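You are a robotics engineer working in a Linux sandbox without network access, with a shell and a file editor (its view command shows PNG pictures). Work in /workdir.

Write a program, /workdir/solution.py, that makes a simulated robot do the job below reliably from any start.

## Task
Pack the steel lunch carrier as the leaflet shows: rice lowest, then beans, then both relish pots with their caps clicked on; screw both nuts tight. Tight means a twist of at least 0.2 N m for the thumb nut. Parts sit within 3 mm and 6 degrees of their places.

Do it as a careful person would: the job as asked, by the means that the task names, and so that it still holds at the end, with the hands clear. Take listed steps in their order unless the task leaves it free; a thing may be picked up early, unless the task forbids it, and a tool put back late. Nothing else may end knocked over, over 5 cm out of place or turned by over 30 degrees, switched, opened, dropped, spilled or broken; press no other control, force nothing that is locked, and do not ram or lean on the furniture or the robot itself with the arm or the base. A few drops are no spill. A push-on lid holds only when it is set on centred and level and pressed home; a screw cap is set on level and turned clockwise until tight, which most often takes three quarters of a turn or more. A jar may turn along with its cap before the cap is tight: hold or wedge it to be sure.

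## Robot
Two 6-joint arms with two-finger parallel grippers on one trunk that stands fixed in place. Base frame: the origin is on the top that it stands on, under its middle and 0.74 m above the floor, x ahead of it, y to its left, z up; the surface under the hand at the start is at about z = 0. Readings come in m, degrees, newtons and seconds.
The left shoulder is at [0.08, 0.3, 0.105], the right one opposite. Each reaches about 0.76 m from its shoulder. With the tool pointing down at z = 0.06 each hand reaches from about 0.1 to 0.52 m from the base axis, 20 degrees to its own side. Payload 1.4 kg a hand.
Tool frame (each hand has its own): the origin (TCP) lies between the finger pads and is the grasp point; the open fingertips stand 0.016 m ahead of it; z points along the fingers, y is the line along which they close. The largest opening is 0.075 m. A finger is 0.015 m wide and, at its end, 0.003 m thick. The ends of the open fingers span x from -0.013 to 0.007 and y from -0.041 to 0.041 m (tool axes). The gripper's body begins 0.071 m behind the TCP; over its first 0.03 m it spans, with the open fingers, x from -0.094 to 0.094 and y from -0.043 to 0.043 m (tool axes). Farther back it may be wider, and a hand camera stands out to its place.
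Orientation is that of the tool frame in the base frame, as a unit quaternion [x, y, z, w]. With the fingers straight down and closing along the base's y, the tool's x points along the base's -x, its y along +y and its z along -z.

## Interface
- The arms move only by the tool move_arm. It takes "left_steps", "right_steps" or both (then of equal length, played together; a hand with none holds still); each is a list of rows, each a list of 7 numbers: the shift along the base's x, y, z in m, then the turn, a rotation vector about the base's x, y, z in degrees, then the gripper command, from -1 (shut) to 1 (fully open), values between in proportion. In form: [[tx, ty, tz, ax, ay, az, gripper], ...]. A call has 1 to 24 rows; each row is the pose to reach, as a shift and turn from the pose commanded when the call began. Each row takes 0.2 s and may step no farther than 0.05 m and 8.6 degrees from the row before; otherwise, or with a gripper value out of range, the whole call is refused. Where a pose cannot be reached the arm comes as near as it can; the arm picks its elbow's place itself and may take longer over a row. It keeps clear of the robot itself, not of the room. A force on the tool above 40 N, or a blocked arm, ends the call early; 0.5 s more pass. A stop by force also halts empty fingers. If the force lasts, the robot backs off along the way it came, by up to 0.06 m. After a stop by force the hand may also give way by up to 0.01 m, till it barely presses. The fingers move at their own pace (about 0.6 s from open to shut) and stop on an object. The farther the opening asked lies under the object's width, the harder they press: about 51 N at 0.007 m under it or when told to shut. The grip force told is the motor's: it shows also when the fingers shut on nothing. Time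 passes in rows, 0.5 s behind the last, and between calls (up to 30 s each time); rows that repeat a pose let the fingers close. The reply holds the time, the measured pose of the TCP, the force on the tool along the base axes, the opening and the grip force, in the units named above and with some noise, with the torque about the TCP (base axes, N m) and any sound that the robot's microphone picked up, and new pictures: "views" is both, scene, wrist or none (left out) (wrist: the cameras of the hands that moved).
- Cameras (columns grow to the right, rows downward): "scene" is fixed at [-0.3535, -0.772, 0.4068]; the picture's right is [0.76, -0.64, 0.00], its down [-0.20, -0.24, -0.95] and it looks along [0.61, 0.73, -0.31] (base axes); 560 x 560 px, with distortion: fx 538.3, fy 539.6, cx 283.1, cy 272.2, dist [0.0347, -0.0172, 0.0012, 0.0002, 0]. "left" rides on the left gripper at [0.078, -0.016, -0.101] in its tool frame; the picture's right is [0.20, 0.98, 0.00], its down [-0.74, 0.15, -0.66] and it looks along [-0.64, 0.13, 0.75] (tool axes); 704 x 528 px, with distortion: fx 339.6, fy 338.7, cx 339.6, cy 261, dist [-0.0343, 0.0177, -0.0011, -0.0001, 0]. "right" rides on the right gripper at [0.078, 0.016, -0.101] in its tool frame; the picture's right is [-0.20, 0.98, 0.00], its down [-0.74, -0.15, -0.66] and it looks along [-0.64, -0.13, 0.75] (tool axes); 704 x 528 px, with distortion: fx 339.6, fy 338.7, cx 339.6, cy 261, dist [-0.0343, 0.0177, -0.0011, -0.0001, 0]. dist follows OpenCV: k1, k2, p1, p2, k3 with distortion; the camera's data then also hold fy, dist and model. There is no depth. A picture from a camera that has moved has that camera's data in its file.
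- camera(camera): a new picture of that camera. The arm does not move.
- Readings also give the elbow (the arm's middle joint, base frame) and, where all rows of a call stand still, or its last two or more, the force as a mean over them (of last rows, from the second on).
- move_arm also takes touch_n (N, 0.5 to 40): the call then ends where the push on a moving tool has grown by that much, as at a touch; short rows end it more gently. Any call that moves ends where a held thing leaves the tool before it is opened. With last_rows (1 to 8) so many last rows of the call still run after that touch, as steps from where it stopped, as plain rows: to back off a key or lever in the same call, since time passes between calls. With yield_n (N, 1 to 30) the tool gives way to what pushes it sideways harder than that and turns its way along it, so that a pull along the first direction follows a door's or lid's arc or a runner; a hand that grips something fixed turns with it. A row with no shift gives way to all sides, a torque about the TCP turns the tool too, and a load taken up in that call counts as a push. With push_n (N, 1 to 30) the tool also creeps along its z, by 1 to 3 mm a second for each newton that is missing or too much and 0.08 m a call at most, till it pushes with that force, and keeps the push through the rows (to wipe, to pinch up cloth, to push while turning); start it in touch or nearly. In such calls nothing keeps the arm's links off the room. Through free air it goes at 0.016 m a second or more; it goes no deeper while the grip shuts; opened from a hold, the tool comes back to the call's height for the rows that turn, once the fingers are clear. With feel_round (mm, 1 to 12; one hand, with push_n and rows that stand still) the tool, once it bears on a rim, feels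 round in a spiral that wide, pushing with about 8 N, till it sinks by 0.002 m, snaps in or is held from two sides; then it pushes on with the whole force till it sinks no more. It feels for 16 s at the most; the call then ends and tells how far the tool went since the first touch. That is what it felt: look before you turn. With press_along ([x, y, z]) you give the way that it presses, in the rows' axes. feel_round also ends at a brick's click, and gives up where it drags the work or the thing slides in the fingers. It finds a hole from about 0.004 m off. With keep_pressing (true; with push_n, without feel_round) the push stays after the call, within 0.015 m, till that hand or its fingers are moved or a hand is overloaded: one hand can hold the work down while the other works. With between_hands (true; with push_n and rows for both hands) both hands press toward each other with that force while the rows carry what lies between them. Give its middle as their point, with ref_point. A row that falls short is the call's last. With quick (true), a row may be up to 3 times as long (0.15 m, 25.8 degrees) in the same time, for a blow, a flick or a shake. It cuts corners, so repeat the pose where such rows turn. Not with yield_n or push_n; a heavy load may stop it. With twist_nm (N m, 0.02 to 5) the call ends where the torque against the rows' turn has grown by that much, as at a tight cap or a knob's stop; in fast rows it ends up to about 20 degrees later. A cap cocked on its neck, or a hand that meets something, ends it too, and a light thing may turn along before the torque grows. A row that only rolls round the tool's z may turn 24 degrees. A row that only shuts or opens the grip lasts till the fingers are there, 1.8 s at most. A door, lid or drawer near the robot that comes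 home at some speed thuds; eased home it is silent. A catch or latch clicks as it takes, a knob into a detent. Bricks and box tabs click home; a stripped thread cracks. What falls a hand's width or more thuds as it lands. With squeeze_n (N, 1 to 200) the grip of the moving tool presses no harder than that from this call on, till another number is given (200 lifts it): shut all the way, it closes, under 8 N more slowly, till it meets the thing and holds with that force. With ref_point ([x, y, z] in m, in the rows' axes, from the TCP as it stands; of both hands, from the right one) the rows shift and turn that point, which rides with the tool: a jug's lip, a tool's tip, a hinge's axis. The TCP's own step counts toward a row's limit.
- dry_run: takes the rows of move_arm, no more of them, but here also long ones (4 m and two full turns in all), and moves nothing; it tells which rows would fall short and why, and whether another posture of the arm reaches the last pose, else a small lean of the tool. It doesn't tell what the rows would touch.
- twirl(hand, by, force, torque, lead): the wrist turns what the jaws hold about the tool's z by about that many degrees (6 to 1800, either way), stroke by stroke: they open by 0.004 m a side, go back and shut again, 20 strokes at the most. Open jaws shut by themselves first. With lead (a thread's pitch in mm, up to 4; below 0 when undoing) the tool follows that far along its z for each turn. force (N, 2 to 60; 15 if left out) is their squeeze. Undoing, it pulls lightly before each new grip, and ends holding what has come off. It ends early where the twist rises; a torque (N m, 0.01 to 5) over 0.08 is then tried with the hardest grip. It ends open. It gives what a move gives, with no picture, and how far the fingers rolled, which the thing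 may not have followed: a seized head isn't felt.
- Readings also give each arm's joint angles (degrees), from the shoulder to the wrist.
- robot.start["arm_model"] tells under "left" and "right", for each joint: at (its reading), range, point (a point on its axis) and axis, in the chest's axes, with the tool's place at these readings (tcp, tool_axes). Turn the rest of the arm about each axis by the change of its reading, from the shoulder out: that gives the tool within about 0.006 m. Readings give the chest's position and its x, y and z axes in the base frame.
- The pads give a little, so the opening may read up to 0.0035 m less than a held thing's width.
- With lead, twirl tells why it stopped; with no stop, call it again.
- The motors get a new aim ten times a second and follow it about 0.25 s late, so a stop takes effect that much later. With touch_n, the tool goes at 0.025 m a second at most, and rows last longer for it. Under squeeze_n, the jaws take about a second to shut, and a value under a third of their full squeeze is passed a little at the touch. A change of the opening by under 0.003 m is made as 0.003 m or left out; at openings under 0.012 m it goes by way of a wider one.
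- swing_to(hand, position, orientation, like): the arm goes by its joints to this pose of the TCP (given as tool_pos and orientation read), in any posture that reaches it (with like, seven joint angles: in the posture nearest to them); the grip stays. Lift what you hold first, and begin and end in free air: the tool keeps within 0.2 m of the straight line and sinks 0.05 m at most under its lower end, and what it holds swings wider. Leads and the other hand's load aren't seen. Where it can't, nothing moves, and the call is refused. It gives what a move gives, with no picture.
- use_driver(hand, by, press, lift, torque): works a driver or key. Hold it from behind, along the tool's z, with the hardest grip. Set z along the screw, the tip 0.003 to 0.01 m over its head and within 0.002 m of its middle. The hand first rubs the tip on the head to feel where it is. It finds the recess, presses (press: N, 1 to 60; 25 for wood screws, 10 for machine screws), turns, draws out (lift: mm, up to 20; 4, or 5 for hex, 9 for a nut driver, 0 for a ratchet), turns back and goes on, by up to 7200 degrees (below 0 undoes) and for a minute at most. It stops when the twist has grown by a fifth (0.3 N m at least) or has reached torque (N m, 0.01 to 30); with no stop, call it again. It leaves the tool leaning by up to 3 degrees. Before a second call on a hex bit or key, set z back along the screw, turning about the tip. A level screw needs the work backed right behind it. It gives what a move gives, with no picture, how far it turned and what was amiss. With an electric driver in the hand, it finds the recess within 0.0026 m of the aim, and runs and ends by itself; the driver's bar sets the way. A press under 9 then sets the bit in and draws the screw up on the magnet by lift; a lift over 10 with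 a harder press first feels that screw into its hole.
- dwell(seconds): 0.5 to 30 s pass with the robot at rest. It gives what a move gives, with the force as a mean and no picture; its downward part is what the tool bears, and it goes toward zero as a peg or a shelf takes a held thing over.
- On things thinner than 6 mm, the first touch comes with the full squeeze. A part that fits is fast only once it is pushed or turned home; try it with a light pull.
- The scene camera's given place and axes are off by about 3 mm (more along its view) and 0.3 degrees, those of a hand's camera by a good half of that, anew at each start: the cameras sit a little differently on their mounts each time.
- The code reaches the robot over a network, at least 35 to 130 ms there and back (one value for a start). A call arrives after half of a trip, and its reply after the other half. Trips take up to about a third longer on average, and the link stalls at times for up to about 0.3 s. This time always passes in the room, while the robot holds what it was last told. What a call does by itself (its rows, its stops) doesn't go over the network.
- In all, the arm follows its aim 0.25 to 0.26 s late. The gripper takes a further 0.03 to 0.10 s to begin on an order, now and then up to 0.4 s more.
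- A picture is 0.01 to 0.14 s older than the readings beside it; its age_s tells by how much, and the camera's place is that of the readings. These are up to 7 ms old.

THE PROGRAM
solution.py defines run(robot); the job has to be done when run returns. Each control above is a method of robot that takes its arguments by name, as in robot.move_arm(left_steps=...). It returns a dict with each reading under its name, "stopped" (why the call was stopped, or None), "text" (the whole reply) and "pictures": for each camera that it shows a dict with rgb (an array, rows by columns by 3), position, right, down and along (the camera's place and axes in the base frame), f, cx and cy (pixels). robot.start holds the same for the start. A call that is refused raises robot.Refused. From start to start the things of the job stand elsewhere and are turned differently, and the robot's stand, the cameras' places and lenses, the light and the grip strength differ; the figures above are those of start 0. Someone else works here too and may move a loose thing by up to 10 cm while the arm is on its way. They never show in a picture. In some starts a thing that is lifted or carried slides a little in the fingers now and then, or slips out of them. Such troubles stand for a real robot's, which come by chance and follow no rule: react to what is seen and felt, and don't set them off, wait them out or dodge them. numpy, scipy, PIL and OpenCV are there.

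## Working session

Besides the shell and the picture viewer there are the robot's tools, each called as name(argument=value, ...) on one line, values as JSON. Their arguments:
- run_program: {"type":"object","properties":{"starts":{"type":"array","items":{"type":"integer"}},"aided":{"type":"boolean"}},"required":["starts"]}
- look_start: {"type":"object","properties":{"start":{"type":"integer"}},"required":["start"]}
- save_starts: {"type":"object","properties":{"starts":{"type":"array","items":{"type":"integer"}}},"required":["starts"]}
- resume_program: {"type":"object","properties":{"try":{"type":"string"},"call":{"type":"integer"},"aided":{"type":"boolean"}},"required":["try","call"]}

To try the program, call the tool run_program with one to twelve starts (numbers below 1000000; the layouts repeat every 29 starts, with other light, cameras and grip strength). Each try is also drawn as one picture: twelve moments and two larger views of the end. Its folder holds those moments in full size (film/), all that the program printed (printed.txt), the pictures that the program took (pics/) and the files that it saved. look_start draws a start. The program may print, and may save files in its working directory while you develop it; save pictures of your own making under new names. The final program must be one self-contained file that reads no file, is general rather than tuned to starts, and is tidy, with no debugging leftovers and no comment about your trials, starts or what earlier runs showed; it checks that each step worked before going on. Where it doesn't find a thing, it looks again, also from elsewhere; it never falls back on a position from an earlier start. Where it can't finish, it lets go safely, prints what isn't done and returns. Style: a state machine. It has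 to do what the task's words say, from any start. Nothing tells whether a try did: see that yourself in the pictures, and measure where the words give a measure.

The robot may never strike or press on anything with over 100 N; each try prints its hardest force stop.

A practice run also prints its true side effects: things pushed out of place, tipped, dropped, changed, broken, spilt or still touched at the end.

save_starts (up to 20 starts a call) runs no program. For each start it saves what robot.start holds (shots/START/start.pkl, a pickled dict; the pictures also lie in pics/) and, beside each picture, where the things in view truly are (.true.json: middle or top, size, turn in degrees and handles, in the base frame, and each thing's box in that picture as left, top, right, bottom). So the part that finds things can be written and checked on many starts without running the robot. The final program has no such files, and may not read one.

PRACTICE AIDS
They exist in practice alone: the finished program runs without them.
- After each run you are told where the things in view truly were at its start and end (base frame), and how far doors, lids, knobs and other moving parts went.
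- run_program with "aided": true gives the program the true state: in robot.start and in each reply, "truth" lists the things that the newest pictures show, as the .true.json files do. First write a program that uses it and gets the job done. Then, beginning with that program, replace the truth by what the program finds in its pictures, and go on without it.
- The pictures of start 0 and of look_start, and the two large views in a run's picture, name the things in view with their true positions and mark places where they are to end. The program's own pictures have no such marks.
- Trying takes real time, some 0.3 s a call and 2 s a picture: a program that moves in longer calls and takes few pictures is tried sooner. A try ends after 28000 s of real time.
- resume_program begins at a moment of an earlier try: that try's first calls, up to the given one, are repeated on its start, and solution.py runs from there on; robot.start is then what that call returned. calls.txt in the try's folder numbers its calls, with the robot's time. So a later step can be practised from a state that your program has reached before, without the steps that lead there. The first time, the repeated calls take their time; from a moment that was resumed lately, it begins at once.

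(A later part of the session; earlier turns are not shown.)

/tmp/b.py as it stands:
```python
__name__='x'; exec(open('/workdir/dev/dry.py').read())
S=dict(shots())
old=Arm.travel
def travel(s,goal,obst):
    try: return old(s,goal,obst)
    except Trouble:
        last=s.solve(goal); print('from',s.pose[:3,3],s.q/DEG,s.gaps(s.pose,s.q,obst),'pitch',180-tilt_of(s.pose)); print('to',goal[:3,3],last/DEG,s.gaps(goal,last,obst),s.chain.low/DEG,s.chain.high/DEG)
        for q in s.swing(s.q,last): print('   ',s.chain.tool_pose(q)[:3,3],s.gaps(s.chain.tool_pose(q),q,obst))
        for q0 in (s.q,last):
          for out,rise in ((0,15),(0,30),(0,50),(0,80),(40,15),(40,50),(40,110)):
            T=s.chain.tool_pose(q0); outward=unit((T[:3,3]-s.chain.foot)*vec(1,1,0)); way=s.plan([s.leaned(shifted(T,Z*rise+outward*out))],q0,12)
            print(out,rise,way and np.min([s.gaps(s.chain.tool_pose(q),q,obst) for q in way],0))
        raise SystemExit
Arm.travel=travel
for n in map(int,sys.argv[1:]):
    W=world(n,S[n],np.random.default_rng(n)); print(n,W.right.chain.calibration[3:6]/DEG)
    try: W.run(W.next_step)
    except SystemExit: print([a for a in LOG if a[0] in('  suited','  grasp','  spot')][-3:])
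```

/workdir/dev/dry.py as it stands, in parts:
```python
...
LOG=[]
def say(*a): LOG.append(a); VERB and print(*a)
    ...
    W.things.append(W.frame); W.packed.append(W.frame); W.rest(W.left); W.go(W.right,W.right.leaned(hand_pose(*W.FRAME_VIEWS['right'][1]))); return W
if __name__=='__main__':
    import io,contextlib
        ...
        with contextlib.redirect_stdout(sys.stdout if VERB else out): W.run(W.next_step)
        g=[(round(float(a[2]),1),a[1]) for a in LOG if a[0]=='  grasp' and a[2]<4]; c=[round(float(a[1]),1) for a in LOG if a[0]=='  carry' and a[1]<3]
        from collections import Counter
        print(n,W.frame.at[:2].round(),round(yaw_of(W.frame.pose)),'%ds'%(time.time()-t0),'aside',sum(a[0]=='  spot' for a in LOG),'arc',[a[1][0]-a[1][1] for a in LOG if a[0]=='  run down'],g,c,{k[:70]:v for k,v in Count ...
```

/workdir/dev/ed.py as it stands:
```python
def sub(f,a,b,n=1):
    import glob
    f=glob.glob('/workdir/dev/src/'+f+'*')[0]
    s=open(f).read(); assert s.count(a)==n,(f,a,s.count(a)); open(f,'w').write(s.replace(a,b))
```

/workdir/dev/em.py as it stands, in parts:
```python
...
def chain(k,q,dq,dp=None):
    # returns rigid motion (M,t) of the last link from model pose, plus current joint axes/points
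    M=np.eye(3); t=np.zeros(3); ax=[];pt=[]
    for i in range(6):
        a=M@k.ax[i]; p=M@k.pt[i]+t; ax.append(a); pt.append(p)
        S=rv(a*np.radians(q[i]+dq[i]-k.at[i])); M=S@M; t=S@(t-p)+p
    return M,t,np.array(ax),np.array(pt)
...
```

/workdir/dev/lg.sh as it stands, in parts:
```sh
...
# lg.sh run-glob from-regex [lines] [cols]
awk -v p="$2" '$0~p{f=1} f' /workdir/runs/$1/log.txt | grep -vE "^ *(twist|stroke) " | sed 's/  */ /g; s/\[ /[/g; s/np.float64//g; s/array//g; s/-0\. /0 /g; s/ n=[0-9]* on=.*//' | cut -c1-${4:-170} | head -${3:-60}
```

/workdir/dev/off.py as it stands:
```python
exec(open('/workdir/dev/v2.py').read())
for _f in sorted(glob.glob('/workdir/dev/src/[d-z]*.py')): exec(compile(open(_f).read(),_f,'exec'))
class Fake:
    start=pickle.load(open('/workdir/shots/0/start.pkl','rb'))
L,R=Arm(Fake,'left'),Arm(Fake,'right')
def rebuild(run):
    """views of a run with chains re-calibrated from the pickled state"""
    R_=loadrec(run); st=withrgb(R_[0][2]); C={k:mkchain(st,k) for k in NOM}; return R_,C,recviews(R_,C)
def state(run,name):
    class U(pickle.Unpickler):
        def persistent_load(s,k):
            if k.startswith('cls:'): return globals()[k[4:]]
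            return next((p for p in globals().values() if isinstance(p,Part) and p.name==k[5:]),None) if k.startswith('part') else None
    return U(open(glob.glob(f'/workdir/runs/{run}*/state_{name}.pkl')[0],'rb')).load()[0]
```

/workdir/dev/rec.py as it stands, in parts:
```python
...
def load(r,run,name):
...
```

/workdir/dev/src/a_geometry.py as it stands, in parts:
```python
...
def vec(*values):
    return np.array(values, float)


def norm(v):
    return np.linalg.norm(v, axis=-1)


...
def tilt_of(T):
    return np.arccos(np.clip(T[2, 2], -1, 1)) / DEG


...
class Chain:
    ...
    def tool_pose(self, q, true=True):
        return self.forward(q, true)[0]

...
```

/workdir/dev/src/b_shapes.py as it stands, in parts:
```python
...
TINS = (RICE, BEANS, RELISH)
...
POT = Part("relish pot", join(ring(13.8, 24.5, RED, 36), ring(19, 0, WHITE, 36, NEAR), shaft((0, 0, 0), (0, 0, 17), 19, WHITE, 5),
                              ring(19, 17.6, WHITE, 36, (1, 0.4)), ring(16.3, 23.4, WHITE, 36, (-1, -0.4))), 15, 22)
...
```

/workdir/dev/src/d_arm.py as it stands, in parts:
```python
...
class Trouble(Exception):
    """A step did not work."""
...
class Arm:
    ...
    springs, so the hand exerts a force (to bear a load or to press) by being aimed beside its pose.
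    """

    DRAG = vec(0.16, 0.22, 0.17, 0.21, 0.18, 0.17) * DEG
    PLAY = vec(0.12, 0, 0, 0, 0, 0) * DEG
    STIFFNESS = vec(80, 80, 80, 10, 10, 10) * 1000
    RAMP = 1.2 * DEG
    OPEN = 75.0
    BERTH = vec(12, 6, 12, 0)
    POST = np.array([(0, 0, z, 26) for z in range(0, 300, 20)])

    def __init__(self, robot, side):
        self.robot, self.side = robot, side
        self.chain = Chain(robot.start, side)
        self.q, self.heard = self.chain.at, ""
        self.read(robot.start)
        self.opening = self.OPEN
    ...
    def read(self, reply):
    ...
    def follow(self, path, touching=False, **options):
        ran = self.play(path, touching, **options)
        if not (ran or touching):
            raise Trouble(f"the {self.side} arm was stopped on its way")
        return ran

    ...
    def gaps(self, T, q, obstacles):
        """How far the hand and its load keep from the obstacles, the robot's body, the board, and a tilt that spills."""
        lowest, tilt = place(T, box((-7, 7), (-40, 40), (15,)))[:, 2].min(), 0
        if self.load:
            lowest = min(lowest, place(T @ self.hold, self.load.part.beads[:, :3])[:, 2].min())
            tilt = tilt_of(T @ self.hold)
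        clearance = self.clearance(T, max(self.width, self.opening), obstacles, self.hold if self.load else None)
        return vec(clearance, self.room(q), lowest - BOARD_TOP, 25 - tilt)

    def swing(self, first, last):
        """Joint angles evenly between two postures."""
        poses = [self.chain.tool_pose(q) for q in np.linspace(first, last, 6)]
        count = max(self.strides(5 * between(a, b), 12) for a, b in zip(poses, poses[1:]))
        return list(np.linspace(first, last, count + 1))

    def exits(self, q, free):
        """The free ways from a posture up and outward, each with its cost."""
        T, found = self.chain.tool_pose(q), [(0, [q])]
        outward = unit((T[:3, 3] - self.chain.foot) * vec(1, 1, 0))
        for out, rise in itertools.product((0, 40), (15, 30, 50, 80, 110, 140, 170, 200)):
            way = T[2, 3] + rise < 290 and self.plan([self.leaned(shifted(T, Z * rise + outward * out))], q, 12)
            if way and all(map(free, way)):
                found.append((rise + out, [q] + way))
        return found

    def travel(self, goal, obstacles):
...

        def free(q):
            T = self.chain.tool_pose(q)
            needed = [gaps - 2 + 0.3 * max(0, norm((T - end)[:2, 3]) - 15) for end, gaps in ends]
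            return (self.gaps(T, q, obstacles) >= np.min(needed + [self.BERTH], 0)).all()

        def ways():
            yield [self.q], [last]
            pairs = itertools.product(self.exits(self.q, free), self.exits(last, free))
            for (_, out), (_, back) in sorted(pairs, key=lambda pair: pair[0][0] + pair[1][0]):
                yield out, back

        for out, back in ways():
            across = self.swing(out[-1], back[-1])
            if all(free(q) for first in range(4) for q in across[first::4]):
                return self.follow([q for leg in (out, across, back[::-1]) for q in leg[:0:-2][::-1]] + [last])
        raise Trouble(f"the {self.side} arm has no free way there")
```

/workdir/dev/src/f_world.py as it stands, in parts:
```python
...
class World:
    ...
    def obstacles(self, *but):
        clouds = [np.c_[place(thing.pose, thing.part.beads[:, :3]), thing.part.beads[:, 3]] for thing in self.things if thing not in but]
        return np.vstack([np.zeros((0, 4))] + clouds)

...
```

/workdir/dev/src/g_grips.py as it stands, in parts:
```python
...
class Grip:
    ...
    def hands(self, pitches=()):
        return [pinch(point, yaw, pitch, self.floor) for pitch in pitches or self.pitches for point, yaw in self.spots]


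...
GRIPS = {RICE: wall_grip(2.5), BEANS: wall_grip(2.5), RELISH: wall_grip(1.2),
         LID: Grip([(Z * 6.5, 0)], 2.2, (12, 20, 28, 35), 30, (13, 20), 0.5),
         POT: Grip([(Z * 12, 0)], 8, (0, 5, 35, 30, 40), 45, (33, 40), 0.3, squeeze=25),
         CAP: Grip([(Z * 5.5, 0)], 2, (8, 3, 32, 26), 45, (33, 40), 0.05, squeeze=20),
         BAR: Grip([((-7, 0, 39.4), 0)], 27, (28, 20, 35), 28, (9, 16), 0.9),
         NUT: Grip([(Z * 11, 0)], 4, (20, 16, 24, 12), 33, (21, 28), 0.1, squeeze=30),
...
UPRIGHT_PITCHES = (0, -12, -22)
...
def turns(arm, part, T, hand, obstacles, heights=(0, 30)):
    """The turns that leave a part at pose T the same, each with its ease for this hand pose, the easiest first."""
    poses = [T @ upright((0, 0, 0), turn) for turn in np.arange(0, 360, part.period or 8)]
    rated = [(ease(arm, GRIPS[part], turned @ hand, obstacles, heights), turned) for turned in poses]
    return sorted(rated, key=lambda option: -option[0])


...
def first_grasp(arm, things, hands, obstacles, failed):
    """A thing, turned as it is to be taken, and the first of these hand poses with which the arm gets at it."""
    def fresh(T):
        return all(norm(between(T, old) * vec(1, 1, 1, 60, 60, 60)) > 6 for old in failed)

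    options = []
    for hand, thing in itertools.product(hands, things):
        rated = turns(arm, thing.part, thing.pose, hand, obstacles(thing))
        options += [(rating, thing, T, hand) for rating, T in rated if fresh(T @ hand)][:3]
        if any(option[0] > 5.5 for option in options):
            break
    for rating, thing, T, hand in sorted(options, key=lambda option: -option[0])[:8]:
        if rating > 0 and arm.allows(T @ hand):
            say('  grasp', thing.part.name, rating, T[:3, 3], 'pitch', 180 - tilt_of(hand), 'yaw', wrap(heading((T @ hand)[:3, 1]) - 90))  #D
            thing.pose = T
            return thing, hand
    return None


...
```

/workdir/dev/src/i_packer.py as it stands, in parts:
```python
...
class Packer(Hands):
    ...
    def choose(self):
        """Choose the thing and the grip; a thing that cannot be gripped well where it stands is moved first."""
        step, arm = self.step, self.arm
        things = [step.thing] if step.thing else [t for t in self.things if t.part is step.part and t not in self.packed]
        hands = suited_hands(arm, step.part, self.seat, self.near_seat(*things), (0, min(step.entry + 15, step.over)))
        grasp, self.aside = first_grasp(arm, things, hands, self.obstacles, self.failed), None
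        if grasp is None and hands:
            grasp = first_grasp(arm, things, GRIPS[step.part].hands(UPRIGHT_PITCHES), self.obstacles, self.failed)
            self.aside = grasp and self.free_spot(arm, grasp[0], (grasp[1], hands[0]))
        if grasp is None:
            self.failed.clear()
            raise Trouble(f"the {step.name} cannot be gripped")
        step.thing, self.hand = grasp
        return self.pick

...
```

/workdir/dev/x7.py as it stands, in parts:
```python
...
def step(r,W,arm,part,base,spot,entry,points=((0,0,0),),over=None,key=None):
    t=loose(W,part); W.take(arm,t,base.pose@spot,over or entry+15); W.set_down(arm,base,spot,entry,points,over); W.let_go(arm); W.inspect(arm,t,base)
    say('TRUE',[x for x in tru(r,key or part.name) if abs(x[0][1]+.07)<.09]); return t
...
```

```bash
cd /workdir/dev; sed -i "s/^if __name__=='__main__':/if 'LIB' not in globals():/" dry.py; sed -i "s/^__name__='x';/LIB=1;/" /tmp/b.py; python3 /tmp/b.py 17 10 | sed 's/np.float64//g; s/  */ /g' | cut -c1-400
```

```text
17 [-3.99 -0.57 -0.43]
from [ 154.05 -310.45 62.5 ] [-18.03 -5.97 132.69 79.45 86.58 10.68] [ 7.19 8.13 30. 25. ] pitch 22.00028880876394
to [ 228.27 -374.75 62.5 ] [-51.83 -4. 129.86 70.28 72.14 56.72] [16.81 45.77 30. 25. ] [-148. -88. 2. -88. 2. -118.] [173. 118. 175. 88. 178. 118.]
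 [ 154.05 -310.45 62.5 ] [ 7.19 8.13 30. 25. ]
 [ 156.55 -310.54 62.05] [ 7.03 8.75 29.44 24.75]
 [ 159.14 -310.77 61.63] [ 6.31 9.54 28.93 24.52]
 [ 161.79 -311.15 61.24] [ 5.15 10.48 28.45 24.3 ]
 [ 164.51 -311.67 60.88] [ 4.99 11.59 28.01 24.11]
 [ 167.28 -312.35 60.56] [ 3.17 12.85 27.62 23.93]
 [ 170.11 -313.18 60.27] [ 3.07 14.25 27.26 23.77]
 [ 172.97 -314.17 60.01] [ 5.99 15.81 26.95 23.63]
 [ 175.88 -315.33 59.79] [ 8.35 17.5 26.67 23.51]
 [ 178.81 -316.65 59.6 ] [ 6.88 19.32 26.44 23.41]
 [ 181.75 -318.14 59.44] [ 6.11 21.27 26.25 23.33]
 [ 184.71 -319.81 59.32] [ 5.06 23.34 26.1 23.26]
 [ 187.67 -321.65 59.24] [ 5.85 23.82 26. 23.22]
 [ 190.63 -323.66 59.18] [ 8.82 24.23 25.94 23.19]
 [ 193.57 -325.85 59.17] [12.38 24.78 25.92 23.18]
 [ 196.48 -328.22 59.18] [15.68 25.46 25.94 23.19]
 [ 199.36 -330.77 59.24] [16.97 26.27 26. 23.22]
 [ 202.21 -333.49 59.32] [16.99 27.23 26.11 23.27]
 [ 205. -336.4 59.44] [17.08 28.31 26.26 23.34]
 [ 207.73 -339.48 59.6 ] [17.3 29.52 26.45 23.42]
 [ 210.4 -342.73 59.79] [17.59 30.87 26.68 23.52]
 [ 212.99 -346.15 60.01] [17.87 32.34 26.95 23.64]
 [ 215.49 -349.75 60.27] [18.27 33.93 27.27 23.78]
 [ 217.9 -353.52 60.56] [18.69 35.63 27.62 23.94]
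 [ 220.21 -357.45 60.88] [19.1 37.45 28.02 24.12]
 [ 222.41 -361.54 61.24] [19.56 39.38 28.46 24.31]
 [ 224.49 -365.79 61.63] [20.08 41.41 28.93 24.52]
 [ 226.45 -370.19 62.05] [20.45 43.55 29.45 24.75]
 [ 228.27 -374.74 62.5 ] [16.81 45.77 30. 25. ]
0 15 [ 7.19 4.72 37.5 25. ]
0 30 [ 7.13 2.32 38.93 17. ]
0 50 [ 7.9 0.97 35.14 3. ]
0 80 None
40 15 [-3.29 16.04 33.75 25. ]
40 50 [ 4.91 11.46 37.39 11. ]
40 110 None
0 15 [21.5 47.11 37.5 25. ]
0 30 [24. 47.66 40. 25. ]
0 50 [24. 47.66 40. 25. ]
0 80 [25.27 46.75 41.05 17. ]
40 15 [ 3.05 55.89 33.75 25. ]
40 50 [12.53 53.57 38.33 25. ]
40 110 [13.13 50.12 40.54 11. ]
[(' suited', [((3.3), 0), ((3.3), 5), ((-5.2), 40), (-inf, 35), (-inf, 30)]), (' grasp', 'relish pot', (6.077999658990049), array([ 149.63, -308. , 8. ]), 'pitch', (21.99999999999997), 'yaw', (-29.0)), (' spot', 44, 5, (8.752498122777446), array([ 230., -370., 8.]))]
10 [ 0.18 -1.82 1.13]
from [ 330.75 -267.13 81.5 ] [ 18.68 8.38 107.08 77.17 125.11 111.24] [ 22.37 144.77 35.1 25. ] pitch 35.00006451216515
to [257.23 -85.79 226.5 ] [ 36.14 -2.15 84.81 81.29 59.19 -63.49] [ 14.45 162.06 180.1 25. ] [-148. -88. 2. -88. 2. -118.] [173. 118. 175. 88. 178. 118.]
 [ 330.75 -267.13 81.5 ] [ 22.37 144.77 35.1 25. ]
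 [ 329. -263.22 82.5 ] [ 23.76 144.17 34.48 23.39]
 [ 327.22 -259.37 83.58] [ 21.6 143.66 33.94 21.82]
 [ 325.42 -255.57 84.75] [ 16.94 143.24 33.46 20.26]
 [ 323.61 -251.84 85.99] [ 11.58 142.91 33.06 18.74]
 [ 321.78 -248.17 87.32] [ 6.04 142.68 32.73 17.24]
 [ 319.93 -244.57 88.72] [ 2.06 142.54 32.46 15.78]
 [ 318.07 -241.04 90.18] [ -1.06 142.49 32.26 14.35]
 [ 316.21 -237.58 91.72] [ -4.17 142.54 32.14 12.95]
 [ 314.34 -234.19 93.32] [ -7.1 142.48 32.08 11.58]
 [ 312.47 -230.87 94.98] [ -9.31 142.04 32.11 10.25]
 [ 310.6 -227.64 96.69] [ -8.5 141.72 32.21 8.95]
 [ 308.74 -224.48 98.46] [ -6.16 141.49 32.38 7.69]
 [ 306.88 -221.39 100.28] [ -1.84 141.16 32.64 6.47]
 [ 305.04 -218.39 102.14] [ -1.33 140.95 32.97 5.29]
 [ 303.2 -215.46 104.04] [ 1.03 140.86 33.38 4.15]
 [ 301.39 -212.62 105.99] [ 3.67 140.89 33.87 3.05]
 [ 299.59 -209.85 107.96] [ 5.8 141.03 34.44 2. ]
 [ 297.82 -207.16 109.97] [ 8.6 141.29 35.1 0.99]
 [ 296.07 -204.54 112. ] [ 8.92 141.68 35.83 0.02]
 [ 294.34 -202. 114.06] [ 9.24 142.18 36.65 -0.89]
 [ 292.65 -199.53 116.14] [ 10.81 142.8 37.55 -1.77]
 [ 290.99 -197.13 118.23] [ 12.95 143.54 38.54 -2.59]
 [ 289.37 -194.8 120.34] [ 14.82 144.39 39.6 -3.36]
 [ 287.79 -192.53 122.45] [ 16.42 145.36 40.75 -4.08]
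 [ 286.24 -190.33 124.58] [ 16.4 146.44 41.99 -4.75]
 [ 284.74 -188.19 126.71] [ 17.59 147.64 43.3 -5.37]
 [ 283.28 -186.11 128.84] [ 16.37 148.95 44.7 -5.93]
 [ 281.87 -184.08 130.97] [ 13.43 150.36 46.18 -6.44]
 [ 280.5 -182.1 133.1] [ 10.31 149.87 47.75 -6.9 ]
 [ 279.19 -180.16 135.23] [ 8.24 145.87 49.39 -7.29]
 [ 277.92 -178.27 137.35] [ 9.62 141.69 51.12 -7.64]
 [ 276.71 -176.41 139.46] [ 10.74 137.58 52.93 -7.92]
 [ 275.55 -174.59 141.56] [ 11.58 133.56 54.82 -8.15]
 [ 274.44 -172.8 143.65] [ 12. 129.64 56.78 -8.32]
 [ 273.38 -171.03 145.73] [ 12.17 125.84 58.83 -8.43]
 [ 272.38 -169.28 147.8 ] [ 12.12 122.17 60.93 -8.49]
 [ 271.44 -167.54 149.85] [ 10.16 118.64 62.89 -8.48]
 [ 270.55 -165.82 151.89] [ 7.3 115.28 64.93 -8.42]
 [ 269.71 -164.1 153.92] [ 4.9 112.09 67.05 -8.3 ]
 [ 268.92 -162.38 155.94] [ 3.48 109.1 69.24 -8.12]
 [ 268.19 -160.66 157.95] [ 0.7 106.33 71.52 -7.88]
 [ 267.51 -158.92 159.94] [ -2.17 103.78 73.87 -7.58]
 [ 266.88 -157.18 161.92] [ -5.11 101.35 76.31 -7.23]
 [ 266.3 -155.41 163.9 ] [-8.09 99.17 78.82 -6.82]
 [ 265.76 -153.62 165.86] [-9.75 97.28 81.41 -6.35]
 [ 265.27 -151.81 167.83] [-10.31 95.71 84.09 -5.82]
 [ 264.82 -149.96 169.78] [-12.75 94.48 86.84 -5.24]
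 [ 264.41 -148.07 171.74] [-12.92 93.58 89.67 -4.6 ]
 [ 264.04 -146.15 173.7 ] [-12.74 93.04 92.59 -3.91]
 [ 263.71 -144.18 175.66] [-11.06 92.85 95.58 -3.16]
 [ 263.4 -142.16 177.63] [-10.46 93.03 98.65 -2.36]
 [ 263.13 -140.1 179.6 ] [-10.14 93.57 101.8 -1.51]
 [ 262.88 -137.98 181.59] [-10.7 94.48 105.03 -0.6 ]
 [ 262.65 -135.8 183.6 ] [-10.58 95.74 108.34 0.35]
 [ 262.44 -133.57 185.62] [ -9.76 97.34 111.73 1.36]
 [ 262.24 -131.27 187.66] [ -8.28 99.28 115.19 2.41]
 [ 262.05 -128.91 189.73] [ -5.77 101.54 118.72 3.51]
 [ 261.87 -126.49 191.83] [ -3.39 104.11 122.34 4.66]
 [ 261.69 -124. 193.97] [ -6.04 106.97 126.02 5.85]
 [ 261.5 -121.44 196.14] [ -8.28 110.1 129.78 7.09]
 [ 261.3 -118.82 198.35] [ -7.84 113.49 133.61 8.37]
 [ 261.1 -116.13 200.61] [ -4.76 117.11 137.51 9.69]
 [ 260.87 -113.38 202.91] [ -1.6 120.94 141.48 11.06]
 [ 260.62 -110.55 205.27] [ -0.28 124.89 145.52 12.46]
 [ 260.35 -107.67 207.69] [ 3.82 129.03 149.63 13.91]
 [ 260.04 -104.71 210.16] [ 3.37 133.34 153.79 15.39]
 [ 259.69 -101.7 212.7 ] [ 2.59 137.82 158.01 16.9 ]
 [259.3 -98.63 215.31] [ 2.14 142.43 162.3 18.46]
 [258.87 -95.49 217.99] [ 2.01 147.18 166.66 20.04]
 [258.38 -92.31 220.75] [ 6.12 152.04 171.08 21.66]
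 [257.84 -89.07 223.58] [ 10.27 157. 175.56 23.32]
 [257.23 -85.79 226.5 ] [ 14.45 162.06 180.1 25. ]
0 15 [ 20.22 146.02 42.6 25. ]
0 30 [ 20.08 144.64 45.1 25. ]
0 50 [ 19.45 144.88 44.82 21. ]
0 80 [ 11.86 145.02 45.95 13. ]
40 15 [ 9.92 153.19 38.85 25. ]
40 50 [ 3.79 150.79 43.2 21. ]
40 110 [ 3.05 148.74 45.49 7. ]
0 15 [ 21.95 158.62 187.6 25. ]
0 30 [ 23.72 162.74 189.09 21. ]
0 50 [ 23.57 163.31 188.9 17. ]
0 80 [ 24.77 163.79 190.03 11. ]
40 15 [ 18.2 164.92 183.85 25. ]
40 50 [ 21.9 165.45 187.43 17. ]
40 110 [ 24.33 164.84 189.75 7. ]
[(' grasp', 'lid', (8.99607956241559), array([399.75, 184. , 8. ]), 'pitch', (20.0), 'yaw', (-20.0)), (' suited', [(5.5, 35), ((3.1), 28), ((-1.2), 20)]), (' grasp', 'carrying bar', (6.250491028982919), array([ 330.75, -277. , 8. ]), 'pitch', (35.0), 'yaw', (-90.0))]
```

```bash
cd /workdir/dev; python3 - <<'E'
from ed import sub
sub('d_','''            tilt = tilt_of(T @ self.hold)
''','''            tilt = tilt_of(T @ self.hold) * (1 if self.load.part in (POT, *TINS) else 0.4)
''')
sub('d_','''        def free(q):
            T = self.chain.tool_pose(q)
            needed = [gaps - 2 + 0.3 * max(0, norm((T - end)[:2, 3]) - 15) for end, gaps in ends]
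            return (self.gaps(T, q, obstacles) >= np.min(needed + [self.BERTH], 0)).all()

        def ways():
            yield [self.q], [last]
            pairs = itertools.product(self.exits(self.q, free), self.exits(last, free))
            for (_, out), (_, back) in sorted(pairs, key=lambda pair: pair[0][0] + pair[1][0]):
                yield out, back

        for out, back in ways():
            across = self.swing(out[-1], back[-1])
            if all(free(q) for first in range(4) for q in across[first::4]):
                return self.follow([q for leg in (out, across, back[::-1]) for q in leg[:0:-2][::-1]] + [last])
        raise Trouble(f"the {self.side} arm has no free way there")''','''        def keeps(berth, q):
            T = self.chain.tool_pose(q)
            needed = [gaps - 2 + 0.3 * max(0, norm((T - end)[:2, 3]) - 15) for end, gaps in ends]
            return (self.gaps(T, q, obstacles) >= np.min(needed + [berth], 0)).all()

        def ways(free):
            yield [self.q], [last]
            pairs = itertools.product(self.exits(self.q, free), self.exits(last, free))
            for (_, out), (_, back) in sorted(pairs, key=lambda pair: pair[0][0] + pair[1][0]):
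                yield out, back

        for berth in self.BERTHS:
            free = functools.partial(keeps, berth)
            for out, back in ways(free):
                across = self.swing(out[-1], back[-1])
                if all(free(q) for first in range(4) for q in across[first::4]):
                    say('  narrow', berth) if berth[0] < 10 else 0  #D
                    return self.follow([q for leg in (out, across, back[::-1]) for q in leg[:0:-2][::-1]] + [last])
        raise Trouble(f"the {self.side} arm has no free way there")''')
sub('d_','BERTH = vec(12, 6, 12, 0)','BERTHS = (vec(12, 8, 12, 0), vec(6, 4, 8, 0), vec(2, 2, 5, 0))')
sub('d_','for out, rise in itertools.product((0, 40), (15, 30, 50, 80, 110, 140, 170, 200)):','for out, rise in itertools.product((0, 20, 45), (15, 30, 50, 80, 110, 140, 170, 200)):')
sub('g_','rated = turns(arm, thing.part, thing.pose, hand, obstacles(thing))','rated = turns(arm, thing.part, thing.pose, hand, obstacles(thing), (0, GRIPS[thing.part].lift))')
sub('i_','''        if grasp is None and hands:
            grasp = first_grasp(arm, things, GRIPS[step.part].hands(UPRIGHT_PITCHES), self.obstacles, self.failed)
''','''        if grasp is None and hands:
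            things.sort(key=lambda thing: norm(thing.at - arm.chain.foot))
            grasps = (first_grasp(arm, [thing], GRIPS[step.part].hands(UPRIGHT_PITCHES), self.obstacles, self.failed) for thing in things)
            grasp = next(filter(None, grasps), None)
''')
s=open('dry.py').read()
s=s.replace("'aside',","'narrow',[int(a[1][0]) for a in LOG if a[0]=='  narrow'],'aside',").replace("if a[0]=='  carry' and a[1]<3]","if a[0]=='  carry' and a[1]<3 and a[1]!=0]")
open('dry.py','w').write(s)
E
(OMP_NUM_THREADS=1 python3 dry.py 1 3 5 7 10 11 13 > /tmp/d1.txt 2>&1 &) ; OMP_NUM_THREADS=1 timeout 530 python3 dry.py 12 17 19 25 26 27 28 | cut -c1-330; sleep 20; cat /tmp/d1.txt | cut -c1-330
```

```text
12 [199. -79.] -89 54s narrow [6] aside 1 arc [120, 105] [] [] {'spoon: the spoon cannot be gripped': 11, 'Not done: spoon, fork': 1}
17 [183. -82.] -95 52s narrow [] aside 1 arc [110, 85] [] [] {'spoon: the spoon cannot be gripped': 11, 'Not done: spoon, fork': 1}
19 [220. -74.] -88 55s narrow [6] aside 1 arc [115, 110] [] [] {'spoon: the spoon cannot be gripped': 11, 'Not done: spoon, fork': 1}
25 [229. -80.] -97 52s narrow [] aside 1 arc [85, 90] [(0.3, 'relish pot')] [] {'spoon: the spoon cannot be gripped': 11, 'Not done: spoon, fork': 1}
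26 [205. -83.] -84 51s narrow [] aside 1 arc [125, 120] [] [] {}
27 [221. -73.] -90 49s narrow [] aside 1 arc [120, 120] [] [] {}
28 [188. -84.] -89 51s narrow [] aside 1 arc [100, 80] [(3.4, 'relish pot'), (1.0, 'relish pot')] [] {'spoon: the spoon cannot be gripped': 11, 'Not done: spoon, fork': 1}
1 [213. -73.] -89 55s narrow [6] aside 1 arc [115, 110] [] [] {'spoon: the spoon cannot be gripped': 11, 'Not done: spoon, fork': 1}
3 [184. -67.] -105 48s narrow [6] aside 1 arc [100, 85] [] [] {'spoon: the spoon cannot be gripped': 11, 'Not done: spoon, fork': 1}
5 [227. -81.] -94 45s narrow [] aside 1 arc [] [] [] {'right relish pot: the right relish pot cannot be gripped': 11, 'Not done: right relish pot, cap of the left relish pot, cap of the rig': 1}
7 [239. -82.] -95 47s narrow [] aside 0 arc [110, 110] [] [] {'spoon: the spoon cannot be gripped': 11, 'Not done: spoon, fork': 1}
10 [255. -76.] -77 52s narrow [2] aside 0 arc [125, 125] [(1.7, 'spoon')] [] {}
11 [199. -76.] -95 52s narrow [6] aside 1 arc [105, 85] [] [2.4] {'spoon: the spoon cannot be gripped': 11, 'Not done: spoon, fork': 1}
13 [167. -87.] -89 50s narrow [] aside 1 arc [100, 75] [] [] {'spoon: the spoon cannot be gripped': 11, 'Not done: spoon, fork': 1}
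```

```bash
cd /workdir/dev; ls; wc -l src/*.py; cat build.sh; cat x11.py; cat rec.py; cat ed.py
```

```text
ba1.py
ba2.py
build.sh
calls.py
cut.py
cut2.py
dry.py
ed.py
em.py
hull.py
jumps.py
kin.py
last.sh
lg.sh
lib0.py
mont.py
off.py
poses_006_start1.pkl
poses_006_start9.pkl
rec.py
sfm.py
shapefit.py
src
t_survey.py
v0.py
v1.py
v2.py
x1.py
x10.py
x11.py
x2.py
x3.py
x4.py
x5.py
x6.py
x7.py
x8.py
x9.py
  196 src/a_geometry.py
  203 src/b_shapes.py
  255 src/c_vision.py
  257 src/d_arm.py
   72 src/e_survey.py
  106 src/f_world.py
  100 src/g_grips.py
  184 src/h_hands.py
  436 src/i_packer.py
 1809 total
#!/bin/bash
# build.sh [dev files...]: solution.py from the sources, then any dev files
cd /workdir/dev; cat src/*.py "$@" > ../solution.py; python3 -m py_compile ../solution.py && wc -l ../solution.py
def run(robot):
    r=Rec(robot); W=Packer(r)
    W.run(W.survey_all)


# ---- dev recorder
import pickle, time, os, sys
np.set_printoptions(precision=2,suppress=True,linewidth=220)
D6=vec(1,1,1,1/DEG,1/DEG,1/DEG)
FH=open('log.txt','w')
def say(*a): print(*[round(float(x),2) if isinstance(x,(float,np.floating)) else x for x in a],file=FH,flush=True)
def strip(d):
    d=dict(d); d['pictures']={k:{a:b for a,b in p.items() if a!='rgb'} for k,p in d.get('pictures',{}).items()}; return d
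class Rec:
    def __init__(s,robot):
        s.r=robot; s.start=robot.start; s.Refused=robot.Refused; s.n=0; s.f=open('rec.pkl','wb'); pickle.dump(('start',{},strip(robot.start)),s.f); s.t0=time.time(); s.truth={}; s.last=robot.start; s.note(robot.start)
    def note(s,d):
        if d.get('truth'): s.truth=d['truth']
    def __getattr__(s,name):
        if name.startswith('__'): raise AttributeError(name)
        def call(**kw):
            s.n+=1
            d=getattr(s.r,name)(**kw); pickle.dump((name,kw,strip(d)),s.f); s.f.flush(); s.note(d); s.last=d
            extra={k:v for k,v in d.items() if k not in ('text','pictures','truth','time_s','stopped','taken') and 'joints allow' not in k and not k.startswith(('left_','right_','chest'))}
            if extra or d.get('stopped'): say('  #',s.n,name,d.get('stopped') or extra)
            return d
        return call
def cal(a): return a.side,a.chain.calibration[:6]/DEG,a.chain.calibration[6:9]
import copyreg, io
class _P(pickle.Pickler):
    def persistent_id(s,o):
        if isinstance(o,Rec): return 'robot'
        if isinstance(o,Part): return 'part:'+o.name
        if isinstance(o,np.ndarray) and o.ndim>=2 and o.shape[0]==528: return 'none'
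        if isinstance(o,type) and o.__name__ in globals() and globals()[o.__name__] is o and o.__module__==Rec.__module__: return 'cls:'+o.__name__
def dump(obj,r,name):
    with open(f'state_{name}.pkl','wb') as f: _P(f).dump((obj,r.n))
    say('== state',name,'at call',r.n)
def load(r,run,name):
    import glob
    class U(pickle.Unpickler):
        def persistent_load(s,k):
            if k=='robot': return r
            if k=='none': return None
            if k.startswith('cls:'): return globals()[k[4:]]
            return next((p for p in globals().values() if isinstance(p,Part) and p.name==k[5:]),None)
    obj,r.n=U(open(glob.glob(f'/workdir/runs/{run}*/state_{name}.pkl')[0],'rb')).load(); return obj
def drawn(v,things,name,sc=1.5):
    im=cv2.resize((255*np.clip(v.image[:,:,::-1]*.8,0,1)**.75).astype(np.uint8),None,fx=sc,fy=sc,interpolation=cv2.INTER_CUBIC)
    for t in things:
        P,off,n,w=v.measure(t.outline,t.pose,3)
        for u,o,ww in zip(v.project(P),off,w): cv2.circle(im,tuple(((u+.5)*sc*16-8).astype(int)),16,(0,255,0) if ww>.5 and abs(o)<.7 else (0,255,255) if ww>.3 and abs(o)<1.5 else (255,0,255),-1,cv2.LINE_AA,4)
    cv2.imwrite(name+'.jpg',im[::-1,::-1].copy(),[1,92])
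def force(a): return vec(*a.reply[a.side+'_contact_force'])
def tru(r,name): return [(t['centre'],t['yaw'],t['tilt'],t['foot_top_z']) for t in r.truth if name in t['name']]
def checkpoint(W): dump(W,W.arm.robot,'s%d'%sum(s.done for s in W.steps)); say('clock',time.time()-W.robot.t0,'cpu',time.process_time(),'sim',W.robot.last.get('time_s'))
def chance(view,thing):
    def sup(T):
        _,o,_,w=view.measure(thing.outline,T,3); return (w*(abs(o)<1)).sum()/max(len(o),1),len(o)
    a,n=sup(thing.pose); return 'n=%d on=%.2f off=%.2f'%(n,a,np.mean([sup(shifted(thing.pose,d))[0] for d in ((6,0,0),(-6,0,0),(0,6,0),(0,-6,0))]))
KEYS={'lid':'lid','relish pot':'relish pot','cap':'cap','thumb nut':'nut','carrying bar':'bar','spoon':'spoon','fork':'fork'}
def truth(W,thing):
    tr=W.arm.robot.truth; fr=[t for t in tr if 'frame' in t['name']]
    if fr: W.__dict__['_fr']=upright(vec(*fr[0]['centre'][:2],0)*1000,fr[0]['yaw'])@pose((0,-14.1,0))
    if '_fr' not in W.__dict__: return ''
    rel=place(inverse(W.frame.pose),thing.at); k=KEYS.get(thing.part.name,thing.part.name)
    c=[(place(inverse(W._fr),vec(*t['centre'][:2],t['foot_top_z'][0])*1000),t) for t in tr if t['name'].endswith(k) or k in t['name'] and k!='relish pot']
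    if not c: return ''
    p,t=min(c,key=lambda x:norm(x[0]-rel)); return 'TRUE',p.round(1),round(wrap(t['yaw']-yaw_of(W._fr),thing.part.period or 360)),t['tilt']
def revive(r,run,name):
    W=load(r,run,name); W.robot=r; W.__dict__.setdefault('shift',np.zeros(3))
    for a in (W.left,W.right): a.__dict__.setdefault('heard',''); a.__dict__.setdefault('widths',(0,0))
    for t in W.things: t.outline=t.part.outline; t.__dict__.setdefault('pivot',np.eye(4))
    W.__dict__.setdefault('idle_twists',[])
    F=W.frame.pose; G=tidy_pose(F[:3,3],F[:3,:3])
    for t in W.packed: T=G@np.linalg.inv(F)@t.pose; t.pose=tidy_pose(T[:3,3],T[:3,:3])
    new=leaflet(); old={b.name:b for b in W.steps}
    for a in new:
        if a.name in old: a.thing,a.done=old[a.name].thing,old[a.name].done
    W.steps=new; return W
def sub(f,a,b,n=1):
    import glob
    f=glob.glob('/workdir/dev/src/'+f+'*')[0]
    s=open(f).read(); assert s.count(a)==n,(f,a,s.count(a)); open(f,'w').write(s.replace(a,b))
```

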